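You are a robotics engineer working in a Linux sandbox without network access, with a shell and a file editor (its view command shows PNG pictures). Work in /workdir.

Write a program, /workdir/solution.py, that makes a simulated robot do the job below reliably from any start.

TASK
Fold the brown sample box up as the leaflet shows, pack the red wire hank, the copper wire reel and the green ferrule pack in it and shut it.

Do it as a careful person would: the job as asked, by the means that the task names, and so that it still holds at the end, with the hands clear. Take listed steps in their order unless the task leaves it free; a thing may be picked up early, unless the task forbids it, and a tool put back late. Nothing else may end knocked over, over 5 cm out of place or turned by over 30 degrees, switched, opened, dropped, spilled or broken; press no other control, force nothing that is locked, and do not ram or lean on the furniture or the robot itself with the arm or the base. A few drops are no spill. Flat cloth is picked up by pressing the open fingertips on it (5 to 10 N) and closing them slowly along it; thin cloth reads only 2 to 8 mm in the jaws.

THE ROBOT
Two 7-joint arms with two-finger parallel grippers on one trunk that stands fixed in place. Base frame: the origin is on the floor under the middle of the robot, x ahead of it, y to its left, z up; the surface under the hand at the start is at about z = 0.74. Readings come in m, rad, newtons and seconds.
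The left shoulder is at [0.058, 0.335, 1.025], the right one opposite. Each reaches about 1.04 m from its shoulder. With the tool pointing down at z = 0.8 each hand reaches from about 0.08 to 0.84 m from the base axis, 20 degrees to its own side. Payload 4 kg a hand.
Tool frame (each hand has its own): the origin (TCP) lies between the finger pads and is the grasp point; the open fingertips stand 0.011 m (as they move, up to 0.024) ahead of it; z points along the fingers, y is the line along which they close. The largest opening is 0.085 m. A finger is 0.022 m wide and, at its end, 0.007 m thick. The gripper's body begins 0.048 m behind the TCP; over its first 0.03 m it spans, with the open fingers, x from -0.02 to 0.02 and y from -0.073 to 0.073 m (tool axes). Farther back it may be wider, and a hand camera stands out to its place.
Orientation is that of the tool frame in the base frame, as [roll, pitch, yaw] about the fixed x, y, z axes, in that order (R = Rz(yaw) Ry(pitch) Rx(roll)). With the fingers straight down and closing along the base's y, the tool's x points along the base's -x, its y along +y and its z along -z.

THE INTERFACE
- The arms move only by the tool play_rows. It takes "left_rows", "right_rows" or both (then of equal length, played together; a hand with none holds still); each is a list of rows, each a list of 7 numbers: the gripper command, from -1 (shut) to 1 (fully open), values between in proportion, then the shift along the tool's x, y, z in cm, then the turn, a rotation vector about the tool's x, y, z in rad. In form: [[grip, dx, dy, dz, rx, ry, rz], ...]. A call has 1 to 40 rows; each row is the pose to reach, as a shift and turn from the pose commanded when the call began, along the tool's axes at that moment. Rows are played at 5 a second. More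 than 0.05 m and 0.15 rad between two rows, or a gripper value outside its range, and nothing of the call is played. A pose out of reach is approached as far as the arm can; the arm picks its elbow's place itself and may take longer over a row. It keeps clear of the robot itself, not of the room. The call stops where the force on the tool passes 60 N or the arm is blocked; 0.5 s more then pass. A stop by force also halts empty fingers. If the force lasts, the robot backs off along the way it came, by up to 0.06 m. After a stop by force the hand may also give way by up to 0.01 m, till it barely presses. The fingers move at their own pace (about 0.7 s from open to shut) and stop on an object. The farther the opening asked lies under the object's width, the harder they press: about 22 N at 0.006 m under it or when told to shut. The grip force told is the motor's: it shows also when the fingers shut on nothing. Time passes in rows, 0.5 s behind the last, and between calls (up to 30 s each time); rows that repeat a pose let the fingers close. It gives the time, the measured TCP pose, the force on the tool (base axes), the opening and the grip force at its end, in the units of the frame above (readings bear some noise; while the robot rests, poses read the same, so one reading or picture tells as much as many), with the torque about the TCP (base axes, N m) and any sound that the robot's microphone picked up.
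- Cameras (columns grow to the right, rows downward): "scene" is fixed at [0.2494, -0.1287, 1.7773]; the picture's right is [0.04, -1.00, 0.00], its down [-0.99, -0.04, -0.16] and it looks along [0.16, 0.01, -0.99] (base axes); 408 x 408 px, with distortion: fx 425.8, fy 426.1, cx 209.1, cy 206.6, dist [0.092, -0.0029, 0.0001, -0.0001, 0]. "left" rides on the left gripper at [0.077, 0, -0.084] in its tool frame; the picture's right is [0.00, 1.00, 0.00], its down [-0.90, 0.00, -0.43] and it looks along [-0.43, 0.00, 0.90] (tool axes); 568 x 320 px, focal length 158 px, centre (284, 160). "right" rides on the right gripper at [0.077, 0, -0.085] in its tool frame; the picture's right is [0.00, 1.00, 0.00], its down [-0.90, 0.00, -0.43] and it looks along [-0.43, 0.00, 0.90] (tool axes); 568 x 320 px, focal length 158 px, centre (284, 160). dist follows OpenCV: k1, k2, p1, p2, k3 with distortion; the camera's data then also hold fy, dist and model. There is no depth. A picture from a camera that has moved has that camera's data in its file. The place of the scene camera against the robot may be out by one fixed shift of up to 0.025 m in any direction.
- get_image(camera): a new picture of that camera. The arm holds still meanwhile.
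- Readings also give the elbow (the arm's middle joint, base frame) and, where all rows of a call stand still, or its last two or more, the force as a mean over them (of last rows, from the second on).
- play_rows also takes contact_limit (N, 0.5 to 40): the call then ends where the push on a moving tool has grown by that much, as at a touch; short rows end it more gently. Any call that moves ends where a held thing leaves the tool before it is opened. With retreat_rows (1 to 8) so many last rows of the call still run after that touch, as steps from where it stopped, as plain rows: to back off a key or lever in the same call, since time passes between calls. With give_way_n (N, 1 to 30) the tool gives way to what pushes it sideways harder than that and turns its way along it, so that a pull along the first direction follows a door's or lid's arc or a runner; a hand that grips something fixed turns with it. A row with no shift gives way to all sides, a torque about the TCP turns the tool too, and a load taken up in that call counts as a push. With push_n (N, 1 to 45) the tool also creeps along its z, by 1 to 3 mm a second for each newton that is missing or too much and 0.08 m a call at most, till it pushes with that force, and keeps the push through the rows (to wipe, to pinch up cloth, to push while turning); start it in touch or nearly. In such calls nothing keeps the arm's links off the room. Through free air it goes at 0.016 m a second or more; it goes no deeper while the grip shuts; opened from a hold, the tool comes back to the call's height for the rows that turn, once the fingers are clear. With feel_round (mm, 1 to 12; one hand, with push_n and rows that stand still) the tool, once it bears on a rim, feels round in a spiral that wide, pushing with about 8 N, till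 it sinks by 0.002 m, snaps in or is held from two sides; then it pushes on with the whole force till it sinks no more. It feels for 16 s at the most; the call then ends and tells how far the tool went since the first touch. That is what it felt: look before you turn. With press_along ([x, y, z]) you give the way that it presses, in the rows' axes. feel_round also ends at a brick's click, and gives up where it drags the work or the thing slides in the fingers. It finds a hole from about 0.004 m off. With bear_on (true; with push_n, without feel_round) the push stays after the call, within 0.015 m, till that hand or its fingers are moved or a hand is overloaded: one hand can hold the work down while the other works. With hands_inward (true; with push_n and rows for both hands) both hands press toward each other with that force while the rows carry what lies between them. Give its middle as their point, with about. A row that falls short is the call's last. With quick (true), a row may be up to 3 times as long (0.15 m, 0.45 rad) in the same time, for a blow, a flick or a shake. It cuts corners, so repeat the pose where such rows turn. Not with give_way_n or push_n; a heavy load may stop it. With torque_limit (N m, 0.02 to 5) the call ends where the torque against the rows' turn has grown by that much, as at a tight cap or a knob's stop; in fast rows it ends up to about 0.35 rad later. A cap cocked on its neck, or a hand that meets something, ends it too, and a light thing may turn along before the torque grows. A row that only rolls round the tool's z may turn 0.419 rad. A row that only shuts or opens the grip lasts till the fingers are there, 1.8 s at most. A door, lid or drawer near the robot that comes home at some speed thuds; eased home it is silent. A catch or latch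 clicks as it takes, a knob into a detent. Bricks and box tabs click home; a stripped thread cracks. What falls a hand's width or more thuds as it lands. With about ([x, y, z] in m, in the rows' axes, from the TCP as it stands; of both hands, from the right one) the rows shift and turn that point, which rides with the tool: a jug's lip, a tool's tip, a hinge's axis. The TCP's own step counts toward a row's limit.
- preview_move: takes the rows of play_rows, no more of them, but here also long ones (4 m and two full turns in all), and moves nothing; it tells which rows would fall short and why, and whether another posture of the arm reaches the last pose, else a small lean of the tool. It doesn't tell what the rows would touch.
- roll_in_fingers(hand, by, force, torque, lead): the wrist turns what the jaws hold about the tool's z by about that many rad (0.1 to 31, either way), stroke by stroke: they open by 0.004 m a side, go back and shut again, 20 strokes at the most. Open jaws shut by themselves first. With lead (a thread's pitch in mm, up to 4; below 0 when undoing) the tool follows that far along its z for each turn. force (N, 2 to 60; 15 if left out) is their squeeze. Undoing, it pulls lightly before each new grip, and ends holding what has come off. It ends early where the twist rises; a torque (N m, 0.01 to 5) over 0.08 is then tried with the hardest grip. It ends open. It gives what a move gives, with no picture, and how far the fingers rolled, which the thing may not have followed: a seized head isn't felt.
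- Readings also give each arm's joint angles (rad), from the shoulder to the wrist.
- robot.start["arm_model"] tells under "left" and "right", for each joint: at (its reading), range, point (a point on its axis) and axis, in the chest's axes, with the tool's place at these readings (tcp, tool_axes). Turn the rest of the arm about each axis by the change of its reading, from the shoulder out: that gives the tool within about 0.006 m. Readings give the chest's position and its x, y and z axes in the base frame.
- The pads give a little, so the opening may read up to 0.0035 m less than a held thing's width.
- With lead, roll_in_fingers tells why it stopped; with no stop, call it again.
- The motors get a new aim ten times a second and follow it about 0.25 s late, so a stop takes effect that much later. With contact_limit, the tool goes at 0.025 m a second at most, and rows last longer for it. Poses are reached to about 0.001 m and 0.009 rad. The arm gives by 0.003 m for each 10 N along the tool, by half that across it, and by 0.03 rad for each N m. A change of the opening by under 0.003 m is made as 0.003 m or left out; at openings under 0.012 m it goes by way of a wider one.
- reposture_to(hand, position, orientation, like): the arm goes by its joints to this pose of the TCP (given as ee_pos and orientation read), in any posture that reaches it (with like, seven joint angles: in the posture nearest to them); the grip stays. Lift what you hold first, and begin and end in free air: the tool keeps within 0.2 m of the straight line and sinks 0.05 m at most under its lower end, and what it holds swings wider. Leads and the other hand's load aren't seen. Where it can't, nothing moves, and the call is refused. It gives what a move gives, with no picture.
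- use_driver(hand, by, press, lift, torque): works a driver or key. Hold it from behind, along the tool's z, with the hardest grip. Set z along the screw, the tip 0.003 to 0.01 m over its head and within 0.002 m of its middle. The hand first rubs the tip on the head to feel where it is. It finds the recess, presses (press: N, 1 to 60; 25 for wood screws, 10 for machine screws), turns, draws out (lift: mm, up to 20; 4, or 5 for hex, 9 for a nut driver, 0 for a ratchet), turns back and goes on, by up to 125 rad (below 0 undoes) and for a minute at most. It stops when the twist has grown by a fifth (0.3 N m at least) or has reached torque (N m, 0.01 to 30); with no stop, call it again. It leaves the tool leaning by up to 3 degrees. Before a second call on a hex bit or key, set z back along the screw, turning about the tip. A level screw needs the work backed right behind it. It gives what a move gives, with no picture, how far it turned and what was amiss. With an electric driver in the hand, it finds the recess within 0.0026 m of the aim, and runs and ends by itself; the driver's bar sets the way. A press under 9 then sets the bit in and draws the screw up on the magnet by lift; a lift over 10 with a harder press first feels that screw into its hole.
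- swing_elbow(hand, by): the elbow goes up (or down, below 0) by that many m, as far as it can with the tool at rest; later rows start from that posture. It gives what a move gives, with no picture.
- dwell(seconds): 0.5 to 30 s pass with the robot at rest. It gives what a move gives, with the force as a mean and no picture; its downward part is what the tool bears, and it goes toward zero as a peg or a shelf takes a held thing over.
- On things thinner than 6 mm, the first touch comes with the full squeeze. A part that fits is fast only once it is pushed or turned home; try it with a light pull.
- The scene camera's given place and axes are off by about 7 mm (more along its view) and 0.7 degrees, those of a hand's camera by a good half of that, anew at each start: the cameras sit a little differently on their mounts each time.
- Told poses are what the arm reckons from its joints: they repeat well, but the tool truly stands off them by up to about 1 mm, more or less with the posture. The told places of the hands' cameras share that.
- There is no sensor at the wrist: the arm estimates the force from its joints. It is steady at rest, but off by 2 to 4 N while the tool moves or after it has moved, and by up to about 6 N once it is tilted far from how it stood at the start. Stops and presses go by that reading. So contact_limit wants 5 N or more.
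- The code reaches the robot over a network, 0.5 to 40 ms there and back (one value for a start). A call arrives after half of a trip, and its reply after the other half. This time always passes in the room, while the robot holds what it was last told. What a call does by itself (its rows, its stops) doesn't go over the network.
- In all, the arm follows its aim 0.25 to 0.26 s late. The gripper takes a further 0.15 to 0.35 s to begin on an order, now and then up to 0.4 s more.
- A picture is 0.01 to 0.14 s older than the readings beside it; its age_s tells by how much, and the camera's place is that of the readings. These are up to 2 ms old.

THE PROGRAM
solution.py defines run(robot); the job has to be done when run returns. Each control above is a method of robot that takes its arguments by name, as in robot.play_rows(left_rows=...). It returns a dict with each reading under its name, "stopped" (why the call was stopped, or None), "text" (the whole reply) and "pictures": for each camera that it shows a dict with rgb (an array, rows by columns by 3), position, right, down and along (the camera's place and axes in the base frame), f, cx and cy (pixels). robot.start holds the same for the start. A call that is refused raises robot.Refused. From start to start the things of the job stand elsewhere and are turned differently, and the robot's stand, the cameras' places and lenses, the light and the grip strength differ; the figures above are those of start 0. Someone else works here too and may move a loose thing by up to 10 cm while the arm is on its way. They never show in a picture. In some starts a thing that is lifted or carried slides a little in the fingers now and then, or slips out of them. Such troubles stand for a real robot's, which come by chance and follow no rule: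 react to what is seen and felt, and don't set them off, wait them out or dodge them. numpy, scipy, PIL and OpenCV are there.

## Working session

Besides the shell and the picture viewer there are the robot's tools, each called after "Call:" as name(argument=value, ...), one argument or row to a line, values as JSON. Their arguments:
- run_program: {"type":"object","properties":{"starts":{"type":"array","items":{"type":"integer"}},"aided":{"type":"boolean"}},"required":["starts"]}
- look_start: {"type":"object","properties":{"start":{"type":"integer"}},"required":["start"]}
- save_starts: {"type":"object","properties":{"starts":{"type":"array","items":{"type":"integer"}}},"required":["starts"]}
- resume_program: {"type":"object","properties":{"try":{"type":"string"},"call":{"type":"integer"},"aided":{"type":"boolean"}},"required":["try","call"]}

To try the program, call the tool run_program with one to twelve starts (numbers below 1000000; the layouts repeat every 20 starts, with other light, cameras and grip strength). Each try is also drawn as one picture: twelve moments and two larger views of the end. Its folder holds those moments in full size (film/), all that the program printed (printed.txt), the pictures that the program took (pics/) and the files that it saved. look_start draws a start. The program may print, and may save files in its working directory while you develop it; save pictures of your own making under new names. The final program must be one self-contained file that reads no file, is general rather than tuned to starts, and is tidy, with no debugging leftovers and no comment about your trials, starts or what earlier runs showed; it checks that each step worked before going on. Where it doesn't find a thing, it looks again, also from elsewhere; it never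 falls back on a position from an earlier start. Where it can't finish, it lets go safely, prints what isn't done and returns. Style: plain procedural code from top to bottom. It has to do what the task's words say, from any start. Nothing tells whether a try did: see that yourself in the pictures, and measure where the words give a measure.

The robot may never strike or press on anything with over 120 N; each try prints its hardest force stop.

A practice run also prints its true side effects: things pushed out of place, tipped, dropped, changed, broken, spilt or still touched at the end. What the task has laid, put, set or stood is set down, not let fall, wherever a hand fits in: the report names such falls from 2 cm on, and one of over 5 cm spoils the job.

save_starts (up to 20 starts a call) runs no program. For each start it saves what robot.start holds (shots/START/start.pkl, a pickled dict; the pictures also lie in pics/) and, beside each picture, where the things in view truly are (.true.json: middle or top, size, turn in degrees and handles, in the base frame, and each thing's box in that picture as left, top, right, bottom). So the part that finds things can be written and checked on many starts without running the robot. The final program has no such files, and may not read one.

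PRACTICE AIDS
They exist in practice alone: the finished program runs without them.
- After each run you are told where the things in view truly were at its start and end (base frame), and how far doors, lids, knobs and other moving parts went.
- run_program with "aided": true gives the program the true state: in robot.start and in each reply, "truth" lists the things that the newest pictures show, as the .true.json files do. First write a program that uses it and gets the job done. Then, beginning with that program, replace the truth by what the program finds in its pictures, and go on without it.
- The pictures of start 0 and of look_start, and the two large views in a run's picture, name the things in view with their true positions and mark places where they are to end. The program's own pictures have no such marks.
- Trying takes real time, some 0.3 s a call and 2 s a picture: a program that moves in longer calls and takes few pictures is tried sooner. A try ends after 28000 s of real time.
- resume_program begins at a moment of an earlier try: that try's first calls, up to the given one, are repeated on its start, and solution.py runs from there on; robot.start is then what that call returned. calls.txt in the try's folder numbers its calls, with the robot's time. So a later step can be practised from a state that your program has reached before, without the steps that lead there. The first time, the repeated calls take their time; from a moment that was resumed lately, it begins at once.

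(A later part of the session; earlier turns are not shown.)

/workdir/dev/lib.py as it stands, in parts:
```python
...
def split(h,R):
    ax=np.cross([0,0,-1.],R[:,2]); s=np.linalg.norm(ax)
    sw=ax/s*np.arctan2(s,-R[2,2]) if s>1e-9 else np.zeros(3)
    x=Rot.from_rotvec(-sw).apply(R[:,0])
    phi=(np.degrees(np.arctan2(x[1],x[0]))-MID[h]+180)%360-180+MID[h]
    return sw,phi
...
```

Call:
run_program(
  starts=[100,101,102,103,104,105,106,107,108,109],
)

```text
start 100: the program ran to its end; ended at 951 s after 462 calls; force stops 0; side effects: none; picture: runs/061_start100/film.png
truly, at the start (base frame, m): brown sample box middle [0.432, -0.197, 0.741], turned 142.0 degrees; red wire hank middle [0.586, 0.092, 0.749], turned -84.0 degrees; brown sample box inside top [0.431, -0.199, 0.743], turned 142.0 degrees; copper wire reel middle [0.373, 0.048, 0.75], turned -59.0 degrees; green ferrule pack middle [0.354, 0.144, 0.75], turned 111.0 degrees; brown sample box left back ear middle [0.448, -0.352, 0.741], turned to 0.0 degrees (shut 90.0, open 0.0); brown sample box left side middle [0.517, -0.264, 0.741], turned to -0.0 degrees (shut 90.0, open 0.0); brown sample box back wall middle [0.362, -0.286, 0.741], turned to -0.0 degrees (shut 90.0, open 0.0); brown sample box left lid wing middle [0.371, -0.434, 0.741], turned to 0.0 degrees (shut 90.0, open 0.0); brown sample box left front ear middle [0.587, -0.175, 0.741], turned to -0.0 degrees (shut 90.0, open 0.0); brown sample box lid middle [0.296, -0.372, 0.741], turned to 0.0 degrees (shut 90.0, open 0.0); brown sample box front wall middle [0.502, -0.108, 0.741], turned to -0.0 degrees (shut 90.0, open 0.0); brown sample box right back ear middle [0.278, -0.219, 0.741], turned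 to 0.0 degrees (shut 90.0, open 0.0); brown sample box wall top middle [0.52, -0.085, 0.741], turned to -0.0 degrees (shut 90.0, open 0.0); brown sample box right side middle [0.347, -0.131, 0.741], turned to -0.0 degrees (shut 90.0, open 0.0); leaflet middle [0.77, -0.162, 0.873], turned -90.0 degrees
truly, at the end (base frame, m): brown sample box middle [0.433, -0.061, 0.741], turned 177.0 degrees; brown sample box wall top middle [0.438, 0.022, 0.795], turned to 88.9 degrees (shut 90.0, open 0.0); brown sample box lid middle [0.433, -0.068, 0.794], turned to 92.4 degrees (shut 90.0, open 0.0); brown sample box lid flap middle [0.437, 0.014, 0.772], turned to 87.3 degrees (shut 90.0, open 0.0); brown sample box front wall middle [0.438, 0.026, 0.768], turned to 89.5 degrees (shut 90.0, open 0.0); brown sample box inner wall middle [0.437, 0.018, 0.768], turned to 90.3 degrees (shut 90.0, open 0.0); brown sample box right lid wing middle [0.357, -0.061, 0.774], turned to 94.2 degrees (shut 90.0, open 0.0); brown sample box back wall middle [0.428, -0.149, 0.768], turned to 87.6 degrees (shut 90.0, open 0.0); brown sample box right side middle [0.352, -0.056, 0.768], turned to 89.9 degrees (shut 90.0, open 0.0); brown sample box left side middle [0.514, -0.066, 0.768], turned to 89.9 degrees (shut 90.0, open 0.0); leaflet middle [0.77, -0.162, 0.873], turned -90.0 degrees
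truly, parts that move: brown sample box left back ear turns from 90 (shut) to 0 (open) degrees: 0 at the start, -68 to 154.4 on the way, 89.5 at the end; brown sample box left side turns from 90 (shut) to 0 (open) degrees: -0 at the start, -0 to 157.8 on the way, 89.9 at the end; brown sample box back wall turns from 90 (shut) to 0 (open) degrees: -0 at the start, -0.1 to 90.5 on the way, 87.6 at the end; brown sample box left lid wing turns from 90 (shut) to 0 (open) degrees: 0 at the start, 0 to 160.5 on the way, 95.1 at the end; brown sample box left front ear turns from 90 (shut) to 0 (open) degrees: -0 at the start, -68 to 158.7 on the way, 89.6 at the end; brown sample box lid turns from 90 (shut) to 0 (open) degrees: 0 at the start, -1.3 to 92.4 on the way, 92.4 at the end; brown sample box front wall turns from 90 (shut) to 0 (open) degrees: -0 at the start, -0.1 to 91 on the way, 89.5 at the end; brown sample box right back ear turns from 90 (shut) to 0 (open) degrees: 0 at the start, -62.4 to 159.9 on the way, 89.7 at the end
Trying again: the green ferrule pack is not in the fingers
The box is folded, packed and shut.

start 101: the program ran to its end; ended at 999 s after 498 calls; force stops 0; side effects: none; picture: runs/061_start101/film.png
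truly, at the start (base frame, m): brown sample box middle [0.432, -0.232, 0.741], turned -154.0 degrees; red wire hank middle [0.536, 0.187, 0.749], turned -108.0 degrees; brown sample box inside top [0.432, -0.233, 0.743], turned -154.0 degrees; copper wire reel middle [0.385, 0.072, 0.75], turned 21.0 degrees; green ferrule pack middle [0.582, 0.018, 0.75], turned 175.0 degrees; brown sample box back wall middle [0.481, -0.334, 0.741], turned to -0.0 degrees (shut 90.0, open 0.0); brown sample box left back ear middle [0.578, -0.287, 0.741], turned to 0.0 degrees (shut 90.0, open 0.0); brown sample box left side middle [0.529, -0.185, 0.741], turned to -0.0 degrees (shut 90.0, open 0.0); brown sample box right back ear middle [0.383, -0.38, 0.741], turned to 0.0 degrees (shut 90.0, open 0.0); brown sample box right side middle [0.334, -0.278, 0.741], turned to -0.0 degrees (shut 90.0, open 0.0); brown sample box lid middle [0.527, -0.431, 0.741], turned to 0.0 degrees (shut 90.0, open 0.0); brown sample box front wall middle [0.383, -0.13, 0.741], turned to -0.0 degrees (shut 90.0, open 0.0); brown sample box left lid wing middle [0.617, -0.392, 0.741], turned to 0.0 degrees (shut 90.0, open 0.0); brown sample box left front ear middle [0.48, -0.084, 0.741], turned to -0.0 degrees (shut 90.0, open 0.0); brown sample box right lid wing middle [0.441, -0.477, 0.741], turned to 0.0 degrees (shut 90.0, open 0.0); brown sample box wall top middle [0.37, -0.103, 0.741], turned to -0.0 degrees (shut 90.0, open 0.0)
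truly, at the end (base frame, m): brown sample box middle [0.434, -0.066, 0.741], turned -177.0 degrees; brown sample box wall top middle [0.429, 0.017, 0.795], turned to 88.7 degrees (shut 90.0, open 0.0); brown sample box lid middle [0.434, -0.073, 0.794], turned to 92.3 degrees (shut 90.0, open 0.0); brown sample box lid flap middle [0.429, 0.009, 0.772], turned to 87.4 degrees (shut 90.0, open 0.0); brown sample box front wall middle [0.429, 0.021, 0.768], turned to 89.5 degrees (shut 90.0, open 0.0); brown sample box inner wall middle [0.429, 0.013, 0.768], turned to 90.5 degrees (shut 90.0, open 0.0); brown sample box right lid wing middle [0.359, -0.074, 0.774], turned to 94.9 degrees (shut 90.0, open 0.0); brown sample box back wall middle [0.439, -0.154, 0.768], turned to 87.7 degrees (shut 90.0, open 0.0); brown sample box left side middle [0.515, -0.061, 0.768], turned to 90.1 degrees (shut 90.0, open 0.0); brown sample box right side middle [0.352, -0.071, 0.768], turned to 89.8 degrees (shut 90.0, open 0.0); leaflet middle [0.799, -0.314, 0.873], turned -108.0 degrees
truly, parts that move: brown sample box back wall turns from 90 (shut) to 0 (open) degrees: -0 at the start, -0.1 to 90.5 on the way, 87.7 at the end; brown sample box left back ear turns from 90 (shut) to 0 (open) degrees: 0 at the start, -61.9 to 156.5 on the way, 90.1 at the end; brown sample box left side turns from 90 (shut) to 0 (open) degrees: -0 at the start, -0 to 156 on the way, 90.1 at the end; brown sample box right back ear turns from 90 (shut) to 0 (open) degrees: 0 at the start, -55.8 to 157.5 on the way, 90.1 at the end; brown sample box right side turns from 90 (shut) to 0 (open) degrees: -0 at the start, -0 to 154 on the way, 89.8 at the end; brown sample box lid turns from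 90 (shut) to 0 (open) degrees: 0 at the start, -1.3 to 92.3 on the way, 92.3 at the end; brown sample box front wall turns from 90 (shut) to 0 (open) degrees: -0 at the start, -0.1 to 90.8 on the way, 89.5 at the end; brown sample box left lid wing turns from 90 (shut) to 0 (open) degrees: 0 at the start, 0 to 160 on the way, 94.9 at the end
Trying again: stopped in row 4 (left hand): the held thing left the tool; the commanded pose is now the measured one
Trying again: the copper wire reel is not in the fingers
The box is folded, packed and shut.

start 102: the program ran to its end; ended at 805 s after 385 calls; force stops 0; side effects: none; picture: runs/061_start102/film.png
truly, at the start (base frame, m): brown sample box middle [0.397, -0.123, 0.741], turned 167.0 degrees; red wire hank middle [0.341, 0.248, 0.749], turned -125.0 degrees; brown sample box inside top [0.396, -0.125, 0.743], turned 167.0 degrees; copper wire reel middle [0.562, 0.245, 0.75], turned -82.0 degrees; green ferrule pack middle [0.432, 0.335, 0.75], turned 104.0 degrees; brown sample box left side middle [0.502, -0.147, 0.741], turned to -0.0 degrees (shut 90.0, open 0.0); brown sample box front wall middle [0.422, -0.013, 0.741], turned to -0.0 degrees (shut 90.0, open 0.0); brown sample box left front ear middle [0.527, -0.038, 0.741], turned to -0.0 degrees (shut 90.0, open 0.0); brown sample box wall top middle [0.428, 0.016, 0.741], turned to -0.0 degrees (shut 90.0, open 0.0); brown sample box inner wall middle [0.435, 0.045, 0.741], turned to -0.0 degrees (shut 90.0, open 0.0); brown sample box right side middle [0.291, -0.099, 0.741], turned to -0.0 degrees (shut 90.0, open 0.0); brown sample box back wall middle [0.371, -0.234, 0.741], turned to -0.0 degrees (shut 90.0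, open 0.0); brown sample box right front ear middle [0.316, 0.011, 0.741], turned to -0.0 degrees (shut 90.0, open 0.0); brown sample box left back ear middle [0.477, -0.257, 0.741], turned to 0.0 degrees (shut 90.0, open 0.0); brown sample box right back ear middle [0.266, -0.209, 0.741], turned to 0.0 degrees (shut 90.0, open 0.0); leaflet middle [0.767, -0.045, 0.873], turned -90.0 degrees
truly, at the end (base frame, m): brown sample box wall top middle [0.434, 0.016, 0.795], turned to 89.3 degrees (shut 90.0, open 0.0); brown sample box lid middle [0.427, -0.075, 0.794], turned to 92.4 degrees (shut 90.0, open 0.0); brown sample box lid flap middle [0.433, 0.008, 0.772], turned to 87.4 degrees (shut 90.0, open 0.0); brown sample box front wall middle [0.434, 0.019, 0.768], turned to 89.5 degrees (shut 90.0, open 0.0); brown sample box back wall middle [0.422, -0.155, 0.768], turned to 87.7 degrees (shut 90.0, open 0.0); brown sample box right lid wing middle [0.352, -0.066, 0.774], turned to 94.0 degrees (shut 90.0, open 0.0); brown sample box left side middle [0.509, -0.073, 0.768], turned to 89.9 degrees (shut 90.0, open 0.0); brown sample box right side middle [0.347, -0.062, 0.768], turned to 89.9 degrees (shut 90.0, open 0.0); leaflet middle [0.767, -0.045, 0.873], turned -90.0 degrees
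truly, parts that move: brown sample box left side turns from 90 (shut) to 0 (open) degrees: -0 at the start, -0 to 154.3 on the way, 89.9 at the end; brown sample box front wall turns from 90 (shut) to 0 (open) degrees: -0 at the start, -0.1 to 91 on the way, 89.5 at the end; brown sample box left front ear turns from 90 (shut) to 0 (open) degrees: -0 at the start, -56.2 to 158.3 on the way, 89.6 at the end; brown sample box wall top turns from 90 (shut) to 0 (open) degrees: -0 at the start, -0 to 97.1 on the way, 89.3 at the end; brown sample box inner wall turns from 90 (shut) to 0 (open) degrees: -0 at the start, -0 to 108.9 on the way, 89.9 at the end; brown sample box right side turns from 90 (shut) to 0 (open) degrees: -0 at the start, -0 to 157.8 on the way, 89.9 at the end; brown sample box back wall turns from 90 (shut) to 0 (open) degrees: -0 at the start, -0.1 to 90.5 on the way, 87.7 at the end; brown sample box right front ear turns from 90 (shut) to 0 (open) degrees: -0 at the start, -68.2 to 157.1 on the way, 89.6 at the end
The box is folded, packed and shut.

start 103: the program ran to its end; ended at 909 s after 454 calls; force stops 0; side effects: none; picture: runs/061_start103/film.png
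truly, at the start (base frame, m): brown sample box middle [0.509, -0.19, 0.741], turned 179.0 degrees; red wire hank middle [0.525, 0.155, 0.749], turned -123.0 degrees; brown sample box inside top [0.509, -0.192, 0.743], turned 179.0 degrees; copper wire reel middle [0.319, -0.114, 0.75], turned -10.0 degrees; green ferrule pack middle [0.376, 0.202, 0.75], turned -142.0 degrees; brown sample box back wall middle [0.508, -0.303, 0.741], turned to -0.0 degrees (shut 90.0, open 0.0); brown sample box inner wall middle [0.51, -0.018, 0.741], turned to -0.0 degrees (shut 90.0, open 0.0); brown sample box right back ear middle [0.4, -0.302, 0.741], turned to 0.0 degrees (shut 90.0, open 0.0); brown sample box right side middle [0.4, -0.189, 0.741], turned to -0.0 degrees (shut 90.0, open 0.0); brown sample box wall top middle [0.51, -0.047, 0.741], turned to -0.0 degrees (shut 90.0, open 0.0); brown sample box left back ear middle [0.616, -0.304, 0.741], turned to 0.0 degrees (shut 90.0, open 0.0); brown sample box left side middle [0.617, -0.191, 0.741], turned to -0.0 degrees (shut 90.0, open 0.0); brown sample box front wall middle [0.51, -0.077, 0.741], turned to -0.0 degrees (shut 90.0, open 0.0); brown sample box lid middle [0.507, -0.411, 0.741], turned to 0.0 degrees (shut 90.0, open 0.0); brown sample box right lid wing middle [0.409, -0.414, 0.741], turned to 0.0 degrees (shut 90.0, open 0.0); brown sample box left front ear middle [0.618, -0.079, 0.741], turned to -0.0 degrees (shut 90.0, open 0.0)
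truly, at the end (base frame, m): brown sample box wall top middle [0.439, 0.025, 0.795], turned to 89.0 degrees (shut 90.0, open 0.0); brown sample box lid middle [0.44, -0.065, 0.794], turned to 92.4 degrees (shut 90.0, open 0.0); brown sample box lid flap middle [0.439, 0.017, 0.772], turned to 87.3 degrees (shut 90.0, open 0.0); brown sample box front wall middle [0.439, 0.029, 0.768], turned to 89.5 degrees (shut 90.0, open 0.0); brown sample box inner wall middle [0.439, 0.022, 0.768], turned to 90.2 degrees (shut 90.0, open 0.0); brown sample box right lid wing middle [0.365, -0.062, 0.774], turned to 94.7 degrees (shut 90.0, open 0.0); brown sample box back wall middle [0.44, -0.146, 0.768], turned to 87.6 degrees (shut 90.0, open 0.0); brown sample box left side middle [0.521, -0.058, 0.768], turned to 90.0 degrees (shut 90.0, open 0.0); brown sample box right side middle [0.358, -0.059, 0.768], turned to 89.8 degrees (shut 90.0, open 0.0); leaflet middle [0.806, -0.279, 0.873], turned -90.0 degrees
truly, parts that move: brown sample box back wall turns from 90 (shut) to 0 (open) degrees: -0 at the start, -0.1 to 90.5 on the way, 87.6 at the end; brown sample box inner wall turns from 90 (shut) to 0 (open) degrees: -0 at the start, -0 to 108.9 on the way, 90.2 at the end; brown sample box right back ear turns from 90 (shut) to 0 (open) degrees: 0 at the start, -63.3 to 158 on the way, 89.5 at the end; brown sample box right side turns from 90 (shut) to 0 (open) degrees: -0 at the start, -0 to 156.3 on the way, 89.8 at the end; brown sample box wall top turns from 90 (shut) to 0 (open) degrees: -0 at the start, -0 to 97 on the way, 89 at the end; brown sample box left back ear turns from 90 (shut) to 0 (open) degrees: 0 at the start, -68 to 155.3 on the way, 89.5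 at the end; brown sample box left side turns from 90 (shut) to 0 (open) degrees: -0 at the start, -0 to 157.8 on the way, 90 at the end; brown sample box front wall turns from 90 (shut) to 0 (open) degrees: -0 at the start, -0.2 to 90.9 on the way, 89.5 at the end
The box is folded, packed and shut.

start 104: the program ran to its end; ended at 899 s after 439 calls; force stops 0; side effects: none; picture: runs/061_start104/film.png
truly, at the start (base frame, m): brown sample box middle [0.45, -0.236, 0.741], turned 176.0 degrees; red wire hank middle [0.601, 0.062, 0.749], turned 7.0 degrees; brown sample box inside top [0.45, -0.237, 0.743], turned 176.0 degrees; copper wire reel middle [0.476, 0.065, 0.75], turned 85.0 degrees; green ferrule pack middle [0.355, 0.107, 0.75], turned 133.0 degrees; brown sample box left side middle [0.558, -0.244, 0.741], turned to -0.0 degrees (shut 90.0, open 0.0); brown sample box front wall middle [0.458, -0.123, 0.741], turned to -0.0 degrees (shut 90.0, open 0.0); brown sample box left front ear middle [0.566, -0.131, 0.741], turned to -0.0 degrees (shut 90.0, open 0.0); brown sample box back wall middle [0.441, -0.349, 0.741], turned to -0.0 degrees (shut 90.0, open 0.0); brown sample box left back ear middle [0.549, -0.356, 0.741], turned to 0.0 degrees (shut 90.0, open 0.0); brown sample box wall top middle [0.461, -0.093, 0.741], turned to -0.0 degrees (shut 90.0, open 0.0); brown sample box right side middle [0.342, -0.227, 0.741], turned to -0.0 degrees (shut 90.0, open 0.0); brown sample box inner wall middle [0.463, -0.063, 0.741], turned to -0.0 degrees (shut 90.0, open 0.0); brown sample box right front ear middle [0.351, -0.115, 0.741], turned to -0.0 degrees (shut 90.0, open 0.0); brown sample box right back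 ear middle [0.334, -0.34, 0.741], turned to 0.0 degrees (shut 90.0, open 0.0); leaflet middle [0.785, -0.171, 0.873], turned -91.0 degrees
truly, at the end (base frame, m): brown sample box wall top middle [0.435, 0.011, 0.795], turned to 89.4 degrees (shut 90.0, open 0.0); brown sample box lid middle [0.437, -0.079, 0.794], turned to 92.4 degrees (shut 90.0, open 0.0); brown sample box lid flap middle [0.435, 0.003, 0.772], turned to 87.3 degrees (shut 90.0, open 0.0); brown sample box front wall middle [0.435, 0.015, 0.768], turned to 89.5 degrees (shut 90.0, open 0.0); brown sample box inner wall middle [0.435, 0.008, 0.768], turned to 89.8 degrees (shut 90.0, open 0.0); brown sample box back wall middle [0.439, -0.16, 0.768], turned to 87.7 degrees (shut 90.0, open 0.0); brown sample box right lid wing middle [0.361, -0.077, 0.774], turned to 92.7 degrees (shut 90.0, open 0.0); brown sample box right side middle [0.355, -0.074, 0.768], turned to 90.0 degrees (shut 90.0, open 0.0); brown sample box left side middle [0.518, -0.07, 0.768], turned to 90.0 degrees (shut 90.0, open 0.0); leaflet middle [0.785, -0.171, 0.873], turned -91.0 degrees
truly, parts that move: brown sample box left side turns from 90 (shut) to 0 (open) degrees: -0 at the start, -0 to 157.9 on the way, 90 at the end; brown sample box front wall turns from 90 (shut) to 0 (open) degrees: -0 at the start, -0.1 to 91 on the way, 89.5 at the end; brown sample box left front ear turns from 90 (shut) to 0 (open) degrees: -0 at the start, -68.5 to 161.6 on the way, 89.6 at the end; brown sample box back wall turns from 90 (shut) to 0 (open) degrees: -0 at the start, -0.1 to 90.5 on the way, 87.7 at the end; brown sample box left back ear turns from 90 (shut) to 0 (open) degrees: 0 at the start, -68.4 to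 155.7 on the way, 89.9 at the end; brown sample box wall top turns from 90 (shut) to 0 (open) degrees: -0 at the start, -0.2 to 97.2 on the way, 89.4 at the end; brown sample box right side turns from 90 (shut) to 0 (open) degrees: -0 at the start, -0 to 155.7 on the way, 90 at the end; brown sample box inner wall turns from 90 (shut) to 0 (open) degrees: -0 at the start, -0 to 105.9 on the way, 89.8 at the end
The box is folded, packed and shut.

start 105: the program ran to its end; ended at 1016 s after 494 calls; force stops 0; side effects: none; picture: runs/061_start105/film.png
truly, at the start (base frame, m): brown sample box middle [0.535, -0.186, 0.741], turned 149.0 degrees; red wire hank middle [0.616, 0.131, 0.749], turned -68.0 degrees; brown sample box inside top [0.534, -0.188, 0.743], turned 149.0 degrees; copper wire reel middle [0.328, 0.192, 0.75], turned 59.0 degrees; green ferrule pack middle [0.366, -0.049, 0.75], turned -63.0 degrees; brown sample box back wall middle [0.477, -0.284, 0.741], turned to -0.0 degrees (shut 90.0, open 0.0); brown sample box right back ear middle [0.385, -0.227, 0.741], turned to 0.0 degrees (shut 90.0, open 0.0); brown sample box lid middle [0.422, -0.376, 0.741], turned to 0.0 degrees (shut 90.0, open 0.0); brown sample box left back ear middle [0.57, -0.338, 0.741], turned to 0.0 degrees (shut 90.0, open 0.0); brown sample box right lid wing middle [0.336, -0.329, 0.741], turned to 0.0 degrees (shut 90.0, open 0.0); brown sample box right side middle [0.443, -0.131, 0.741], turned to -0.0 degrees (shut 90.0, open 0.0); brown sample box left lid wing middle [0.504, -0.429, 0.741], turned to 0.0 degrees (shut 90.0, open 0.0); brown sample box left side middle [0.628, -0.242, 0.741], turned to -0.0 degrees (shut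 90.0, open 0.0); brown sample box right front ear middle [0.501, -0.034, 0.741], turned to -0.0 degrees (shut 90.0, open 0.0); brown sample box inner wall middle [0.624, -0.038, 0.741], turned to -0.0 degrees (shut 90.0, open 0.0); brown sample box lid flap middle [0.369, -0.465, 0.741], turned to 0.0 degrees (shut 90.0, open 0.0)
truly, at the end (base frame, m): brown sample box wall top middle [0.456, 0.022, 0.795], turned to 89.7 degrees (shut 90.0, open 0.0); brown sample box lid middle [0.448, -0.069, 0.794], turned to 92.4 degrees (shut 90.0, open 0.0); brown sample box lid flap middle [0.455, 0.013, 0.772], turned to 87.3 degrees (shut 90.0, open 0.0); brown sample box front wall middle [0.456, 0.025, 0.768], turned to 89.5 degrees (shut 90.0, open 0.0); brown sample box inner wall middle [0.456, 0.018, 0.768], turned to 89.5 degrees (shut 90.0, open 0.0); brown sample box back wall middle [0.441, -0.149, 0.768], turned to 87.6 degrees (shut 90.0, open 0.0); brown sample box right lid wing middle [0.373, -0.059, 0.774], turned to 93.9 degrees (shut 90.0, open 0.0); brown sample box left side middle [0.53, -0.069, 0.768], turned to 89.7 degrees (shut 90.0, open 0.0); brown sample box right side middle [0.367, -0.054, 0.768], turned to 90.2 degrees (shut 90.0, open 0.0)
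truly, parts that move: brown sample box back wall turns from 90 (shut) to 0 (open) degrees: -0 at the start, -0.1 to 90.5 on the way, 87.6 at the end; brown sample box right back ear turns from 90 (shut) to 0 (open) degrees: 0 at the start, -65.2 to 156.3 on the way, 89.7 at the end; brown sample box lid turns from 90 (shut) to 0 (open) degrees: 0 at the start, -1.3 to 92.4 on the way, 92.4 at the end; brown sample box left back ear turns from 90 (shut) to 0 (open) degrees: 0 at the start, -46.7 to 157.1 on the way, 89.6 at the end; brown sample box right lid wing turns from 90 (shut) to 0 (open) degrees: 0 at the start, 0 to 158.3 on the way, 93.9 at the end; brown sample box right side turns from 90 (shut) to 0 (open) degrees: -0 at the start, -0 to 156.9 on the way, 90.2 at the end; brown sample box left lid wing turns from 90 (shut) to 0 (open) degrees: 0 at the start, 0 to 159.1 on the way, 94.3 at the end; brown sample box left side turns from 90 (shut) to 0 (open) degrees: -0 at the start, -0 to 151.6 on the way, 89.7 at the end
Trying again: stopped in row 1 (left hand): the held thing left the tool; the commanded pose is now the measured one
Trying again: stopped in row 4 (left hand): the held thing left the tool; the commanded pose is now the measured one
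The box is folded, packed and shut.

start 106: the program ran to its end; ended at 913 s after 448 calls; force stops 0; side effects: none; picture: runs/061_start106/film.png
truly, at the start (base frame, m): brown sample box middle [0.389, -0.13, 0.741], turned 166.0 degrees; red wire hank middle [0.436, 0.182, 0.749], turned 72.0 degrees; brown sample box inside top [0.389, -0.132, 0.743], turned 166.0 degrees; copper wire reel middle [0.633, 0.008, 0.75], turned 76.0 degrees; green ferrule pack middle [0.314, 0.123, 0.75], turned 12.0 degrees; brown sample box left back ear middle [0.467, -0.265, 0.741], turned to 0.0 degrees (shut 90.0, open 0.0); leaflet middle [0.721, -0.267, 0.873], turned -76.0 degrees; brown sample box left side middle [0.494, -0.156, 0.741], turned to -0.0 degrees (shut 90.0, open 0.0); brown sample box back wall middle [0.362, -0.24, 0.741], turned to -0.0 degrees (shut 90.0, open 0.0); brown sample box left lid wing middle [0.43, -0.372, 0.741], turned to 0.0 degrees (shut 90.0, open 0.0); brown sample box left front ear middle [0.521, -0.047, 0.741], turned to -0.0 degrees (shut 90.0, open 0.0); brown sample box inner wall middle [0.431, 0.038, 0.741], turned to -0.0 degrees (shut 90.0, open 0.0); brown sample box lid middle [0.336, -0.345, 0.741], turned to 0.0 degrees (shut 90.0, open 0.0); brown sample box front wall middle [0.416, -0.02, 0.741], turned to -0.0 degrees (shut 90.0, open 0.0); brown sample box wall top middle [0.423, 0.009, 0.741], turned to -0.0 degrees (shut 90.0, open 0.0); brown sample box right back ear middle [0.257, -0.213, 0.741], turned to 0.0 degrees (shut 90.0, open 0.0)
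truly, at the end (base frame, m): brown sample box wall top middle [0.395, 0.08, 0.795], turned to 89.2 degrees (shut 90.0, open 0.0); brown sample box lid middle [0.394, -0.011, 0.794], turned to 92.4 degrees (shut 90.0, open 0.0); brown sample box lid flap middle [0.395, 0.071, 0.772], turned to 87.3 degrees (shut 90.0, open 0.0); brown sample box front wall middle [0.395, 0.083, 0.768], turned to 89.5 degrees (shut 90.0, open 0.0); brown sample box back wall middle [0.393, -0.092, 0.768], turned to 87.6 degrees (shut 90.0, open 0.0); brown sample box right lid wing middle [0.319, -0.007, 0.774], turned to 94.5 degrees (shut 90.0, open 0.0); brown sample box left side middle [0.476, -0.005, 0.768], turned to 89.8 degrees (shut 90.0, open 0.0); brown sample box right side middle [0.313, -0.003, 0.768], turned to 89.8 degrees (shut 90.0, open 0.0); leaflet middle [0.721, -0.267, 0.873], turned -76.0 degrees
truly, parts that move: brown sample box left back ear turns from 90 (shut) to 0 (open) degrees: 0 at the start, -68.4 to 156.5 on the way, 89.6 at the end; brown sample box left side turns from 90 (shut) to 0 (open) degrees: -0 at the start, -0 to 157.9 on the way, 89.8 at the end; brown sample box back wall turns from 90 (shut) to 0 (open) degrees: -0 at the start, -0.1 to 90.5 on the way, 87.6 at the end; brown sample box left lid wing turns from 90 (shut) to 0 (open) degrees: 0 at the start, 0 to 160.1 on the way, 94.9 at the end; brown sample box left front ear turns from 90 (shut) to 0 (open) degrees: -0 at the start, -68.4 to 158 on the way, 89.6 at the end; brown sample box inner wall turns from 90 (shut) to 0 (open) degrees: -0 at the start, -0 to 107.3 on the way, 90 at the end; brown sample box lid turns from 90 (shut) to 0 (open) degrees: 0 at the start,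 -1.4 to 92.4 on the way, 92.4 at the end; brown sample box front wall turns from 90 (shut) to 0 (open) degrees: -0 at the start, -0.2 to 91 on the way, 89.5 at the end
Trying again: the red wire hank is not in the fingers
The box is folded, packed and shut.

start 107: the program ran to its end; ended at 849 s after 410 calls; force stops 0; side effects: none; picture: runs/061_start107/film.png
truly, at the start (base frame, m): brown sample box middle [0.479, -0.018, 0.741], turned 171.0 degrees; red wire hank middle [0.74, 0.173, 0.749], turned 18.0 degrees; brown sample box inside top [0.478, -0.02, 0.743], turned 171.0 degrees; copper wire reel middle [0.456, 0.356, 0.75], turned -61.0 degrees; green ferrule pack middle [0.437, 0.241, 0.75], turned 76.0 degrees; brown sample box inner wall middle [0.504, 0.153, 0.741], turned to -0.0 degrees (shut 90.0, open 0.0); brown sample box right side middle [0.372, -0.002, 0.741], turned to -0.0 degrees (shut 90.0, open 0.0); brown sample box right back ear middle [0.355, -0.113, 0.741], turned to 0.0 degrees (shut 90.0, open 0.0); brown sample box wall top middle [0.5, 0.123, 0.741], turned to -0.0 degrees (shut 90.0, open 0.0); brown sample box back wall middle [0.462, -0.13, 0.741], turned to -0.0 degrees (shut 90.0, open 0.0); brown sample box right front ear middle [0.389, 0.109, 0.741], turned to -0.0 degrees (shut 90.0, open 0.0); brown sample box front wall middle [0.496, 0.094, 0.741], turned to -0.0 degrees (shut 90.0, open 0.0); brown sample box right lid wing middle [0.349, -0.226, 0.741], turned to 0.0 degrees (shut 90.0, open 0.0); brown sample box lid middle [0.446, -0.237, 0.741], turned to 0.0 degrees (shut 90.0, open 0.0); brown sample box left side middle [0.586, -0.034, 0.741], turned to -0.0 degrees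 (shut 90.0, open 0.0); brown sample box left front ear middle [0.602, 0.077, 0.741], turned to -0.0 degrees (shut 90.0, open 0.0)
truly, at the end (base frame, m): brown sample box middle [0.527, -0.047, 0.741], turned 178.0 degrees; brown sample box wall top middle [0.53, 0.037, 0.795], turned to 89.7 degrees (shut 90.0, open 0.0); brown sample box lid middle [0.526, -0.054, 0.794], turned to 92.4 degrees (shut 90.0, open 0.0); brown sample box lid flap middle [0.53, 0.029, 0.772], turned to 87.3 degrees (shut 90.0, open 0.0); brown sample box front wall middle [0.53, 0.04, 0.768], turned to 89.5 degrees (shut 90.0, open 0.0); brown sample box inner wall middle [0.53, 0.033, 0.768], turned to 89.5 degrees (shut 90.0, open 0.0); brown sample box back wall middle [0.523, -0.134, 0.768], turned to 87.6 degrees (shut 90.0, open 0.0); brown sample box left side middle [0.608, -0.05, 0.768], turned to 89.9 degrees (shut 90.0, open 0.0); brown sample box right side middle [0.445, -0.043, 0.768], turned to 89.8 degrees (shut 90.0, open 0.0); leaflet middle [0.902, -0.177, 0.873], turned -96.0 degrees
truly, parts that move: brown sample box inner wall turns from 90 (shut) to 0 (open) degrees: -0 at the start, -0 to 106.4 on the way, 89.5 at the end; brown sample box right side turns from 90 (shut) to 0 (open) degrees: -0 at the start, -0 to 153.5 on the way, 89.8 at the end; brown sample box right back ear turns from 90 (shut) to 0 (open) degrees: 0 at the start, -54 to 158.2 on the way, 89.5 at the end; brown sample box wall top turns from 90 (shut) to 0 (open) degrees: -0 at the start, -0 to 97 on the way, 89.7 at the end; brown sample box back wall turns from 90 (shut) to 0 (open) degrees: -0 at the start, -0.1 to 90.5 on the way, 87.6 at the end; brown sample box right front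 ear turns from 90 (shut) to 0 (open) degrees: -0 at the start, -54.1 to 156.4 on the way, 89.6 at the end; brown sample box front wall turns from 90 (shut) to 0 (open) degrees: -0 at the start, -0.2 to 91.1 on the way, 89.5 at the end; brown sample box right lid wing turns from 90 (shut) to 0 (open) degrees: 0 at the start, 0 to 159.2 on the way, 94.4 at the end
The box is folded, packed and shut.

start 108: the program ran to its end; ended at 878 s after 427 calls; force stops 0; side effects: none; picture: runs/061_start108/film.png
truly, at the start (base frame, m): brown sample box middle [0.485, -0.161, 0.741], turned -171.0 degrees; red wire hank middle [0.555, 0.08, 0.749], turned 102.0 degrees; brown sample box inside top [0.486, -0.163, 0.743], turned -171.0 degrees; copper wire reel middle [0.572, 0.196, 0.75], turned 42.0 degrees; green ferrule pack middle [0.439, 0.112, 0.75], turned -161.0 degrees; brown sample box right side middle [0.378, -0.178, 0.741], turned to -0.0 degrees (shut 90.0, open 0.0); brown sample box front wall middle [0.467, -0.049, 0.741], turned to -0.0 degrees (shut 90.0, open 0.0); brown sample box right front ear middle [0.361, -0.067, 0.741], turned to -0.0 degrees (shut 90.0, open 0.0); brown sample box inner wall middle [0.458, 0.009, 0.741], turned to -0.0 degrees (shut 90.0, open 0.0); brown sample box back wall middle [0.503, -0.273, 0.741], turned to -0.0 degrees (shut 90.0, open 0.0); brown sample box wall top middle [0.462, -0.02, 0.741], turned to -0.0 degrees (shut 90.0, open 0.0); brown sample box right back ear middle [0.397, -0.29, 0.741], turned to 0.0 degrees (shut 90.0, open 0.0); brown sample box left side middle [0.592, -0.144, 0.741], turned to -0.0 degrees (shut 90.0, open 0.0); brown sample box left front ear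 middle [0.574, -0.033, 0.741], turned to -0.0 degrees (shut 90.0, open 0.0); brown sample box left back ear middle [0.61, -0.255, 0.741], turned to 0.0 degrees (shut 90.0, open 0.0); brown sample box lid middle [0.521, -0.38, 0.741], turned to 0.0 degrees (shut 90.0, open 0.0)
truly, at the end (base frame, m): brown sample box wall top middle [0.431, 0.023, 0.795], turned to 89.6 degrees (shut 90.0, open 0.0); brown sample box lid middle [0.435, -0.067, 0.794], turned to 92.4 degrees (shut 90.0, open 0.0); brown sample box lid flap middle [0.432, 0.015, 0.772], turned to 87.3 degrees (shut 90.0, open 0.0); brown sample box front wall middle [0.431, 0.027, 0.768], turned to 89.5 degrees (shut 90.0, open 0.0); brown sample box inner wall middle [0.432, 0.02, 0.768], turned to 89.7 degrees (shut 90.0, open 0.0); brown sample box back wall middle [0.438, -0.148, 0.768], turned to 87.7 degrees (shut 90.0, open 0.0); brown sample box right lid wing middle [0.359, -0.067, 0.774], turned to 94.4 degrees (shut 90.0, open 0.0); brown sample box left side middle [0.516, -0.057, 0.768], turned to 89.9 degrees (shut 90.0, open 0.0); brown sample box right side middle [0.353, -0.063, 0.768], turned to 90.0 degrees (shut 90.0, open 0.0); leaflet middle [0.759, -0.125, 0.873], turned -76.0 degrees
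truly, parts that move: brown sample box right side turns from 90 (shut) to 0 (open) degrees: -0 at the start, -0 to 156.9 on the way, 90 at the end; brown sample box front wall turns from 90 (shut) to 0 (open) degrees: -0 at the start, -0.2 to 90.9 on the way, 89.5 at the end; brown sample box right front ear turns from 90 (shut) to 0 (open) degrees: -0 at the start, -65.5 to 155.2 on the way, 89.6 at the end; brown sample box inner wall turns from 90 (shut) to 0 (open) degrees: -0 at the start, -0 to 106.6 on the way, 89.7 at the end; brown sample box back wall turns from 90 (shut) to 0 (open) degrees: -0 at the start, -0.1 to 90.5 on the way, 87.7 at the end; brown sample box wall top turns from 90 (shut) to 0 (open) degrees: -0 at the start, -0 to 97.1 on the way, 89.6 at the end; brown sample box right back ear turns from 90 (shut) to 0 (open) degrees: 0 at the start, -65.4 to 160.2 on the way, 89.9 at the end; brown sample box left side turns from 90 (shut) to 0 (open) degrees: -0 at the start, -0 to 158.2 on the way, 89.9 at the end
The box is folded, packed and shut.

start 109: the program ran to its end; ended at 930 s after 451 calls; force stops 0; side effects: none; picture: runs/061_start109/film.png
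truly, at the start (base frame, m): brown sample box middle [0.425, -0.169, 0.741], turned -158.0 degrees; red wire hank middle [0.664, 0.032, 0.749], turned -90.0 degrees; brown sample box inside top [0.425, -0.171, 0.743], turned -158.0 degrees; copper wire reel middle [0.51, 0.098, 0.75], turned 94.0 degrees; green ferrule pack middle [0.389, 0.187, 0.75], turned 75.0 degrees; brown sample box back wall middle [0.467, -0.274, 0.741], turned to -0.0 degrees (shut 90.0, open 0.0); brown sample box left back ear middle [0.567, -0.233, 0.741], turned to 0.0 degrees (shut 90.0, open 0.0); brown sample box left side middle [0.525, -0.129, 0.741], turned to -0.0 degrees (shut 90.0, open 0.0); brown sample box left front ear middle [0.483, -0.024, 0.741], turned to -0.0 degrees (shut 90.0, open 0.0); brown sample box lid middle [0.508, -0.374, 0.741], turned to 0.0 degrees (shut 90.0, open 0.0); brown sample box left lid wing middle [0.599, -0.341, 0.741], turned to 0.0 degrees (shut 90.0, open 0.0); brown sample box right back ear middle [0.367, -0.314, 0.741], turned to 0.0 degrees (shut 90.0, open 0.0); brown sample box right side middle [0.324, -0.21, 0.741], turned to -0.0 degrees (shut 90.0, open 0.0); brown sample box inner wall middle [0.36, -0.009, 0.741], turned to -0.0 degrees (shut 90.0, open 0.0); brown sample box front wall middle [0.382, -0.064, 0.741], turned to -0.0 degrees (shut 90.0, open 0.0); brown sample box wall top middle [0.371, -0.036, 0.741], turned to -0.0 degrees (shut 90.0, open 0.0)
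truly, at the end (base frame, m): brown sample box wall top middle [0.439, 0.025, 0.795], turned to 89.2 degrees (shut 90.0, open 0.0); brown sample box lid middle [0.441, -0.066, 0.794], turned to 92.4 degrees (shut 90.0, open 0.0); brown sample box lid flap middle [0.439, 0.016, 0.772], turned to 87.3 degrees (shut 90.0, open 0.0); brown sample box front wall middle [0.439, 0.028, 0.768], turned to 89.5 degrees (shut 90.0, open 0.0); brown sample box inner wall middle [0.439, 0.021, 0.768], turned to 90.0 degrees (shut 90.0, open 0.0); brown sample box right lid wing middle [0.365, -0.065, 0.774], turned to 92.7 degrees (shut 90.0, open 0.0); brown sample box back wall middle [0.444, -0.147, 0.768], turned to 87.6 degrees (shut 90.0, open 0.0); brown sample box left side middle [0.523, -0.056, 0.768], turned to 89.8 degrees (shut 90.0, open 0.0); brown sample box right side middle [0.36, -0.061, 0.768], turned to 89.8 degrees (shut 90.0, open 0.0); leaflet middle [0.805, -0.283, 0.873], turned -73.0 degrees
truly, parts that move: brown sample box back wall turns from 90 (shut) to 0 (open) degrees: -0 at the start, -0.1 to 90.5 on the way, 87.6 at the end; brown sample box left back ear turns from 90 (shut) to 0 (open) degrees: 0 at the start, -66.4 to 156.2 on the way, 89.7 at the end; brown sample box left side turns from 90 (shut) to 0 (open) degrees: -0 at the start, -0 to 157.3 on the way, 89.8 at the end; brown sample box left front ear turns from 90 (shut) to 0 (open) degrees: -0 at the start, -66.4 to 159.7 on the way, 89.6 at the end; brown sample box lid turns from 90 (shut) to 0 (open) degrees: 0 at the start, -1.3 to 92.4 on the way, 92.4 at the end; brown sample box left lid wing turns from 90 (shut) to 0 (open) degrees: 0 at the start, 0 to 158.1 on the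 way, 93.7 at the end; brown sample box right back ear turns from 90 (shut) to 0 (open) degrees: 0 at the start, -58.7 to 156.3 on the way, 89.8 at the end; brown sample box right side turns from 90 (shut) to 0 (open) degrees: -0 at the start, -0 to 154.9 on the way, 89.8 at the end
Trying again: the green ferrule pack is not in the fingers
The box is folded, packed and shut.
```

```bash
cd /workdir && ls runs/061_start100 runs/061_start100/film; ls runs/061_start100/pics | tail -12; tail -5 runs/061_start100/calls.txt | cut -c1-200; cat > sheet.py <<'E'
import sys,glob,numpy as np
from PIL import Image,ImageDraw
ds=sorted(glob.glob(f'/workdir/runs/{sys.argv[1]}_start*')); W,H=300,230
out=Image.new('RGB',(W*5,H*2*((len(ds)+4)//5)))
for i,d in enumerate(ds):
    ps=sorted(glob.glob(d+'/pics/*.png')); ls=[p for p in ps if 'left' in p]
    a=Image.open(ls[-2]).crop((170,20,400,196)).resize((W,H),Image.LANCZOS)
    b=Image.open(ls[-1]).crop((150,0,420,207)).resize((W,H),Image.LANCZOS)
    ImageDraw.Draw(a).text((4,4),d.split('_')[-1],fill='white')
    out.paste(a,(i%5*W,i//5*2*H)); out.paste(b,(i%5*W,i//5*2*H+H))
out.save('/workdir/v.png')
E
python3 sheet.py 061
```

```text
runs/061_start100:
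calls.txt
film
film.png
pics
printed.txt
solution.py

runs/061_start100/film:
00_0s.png
01_49s.png
02_79s.png
03_125s.png
04_157s.png
05_227s.png
06_284s.png
07_397s.png
08_493s.png
09_693s.png
10_814s.png
11_951s.png
457_left.json
457_left.png
474_left.json
474_left.png
475_right.json
475_right.png
477_left.json
477_left.png
512_left.json
512_left.png
513_right.json
513_right.png
458 947.1 s dwell
459 948.1 s play_rows
460 951.0 s play_rows
461 951.0 s get_image
462 951.1 s get_image
```

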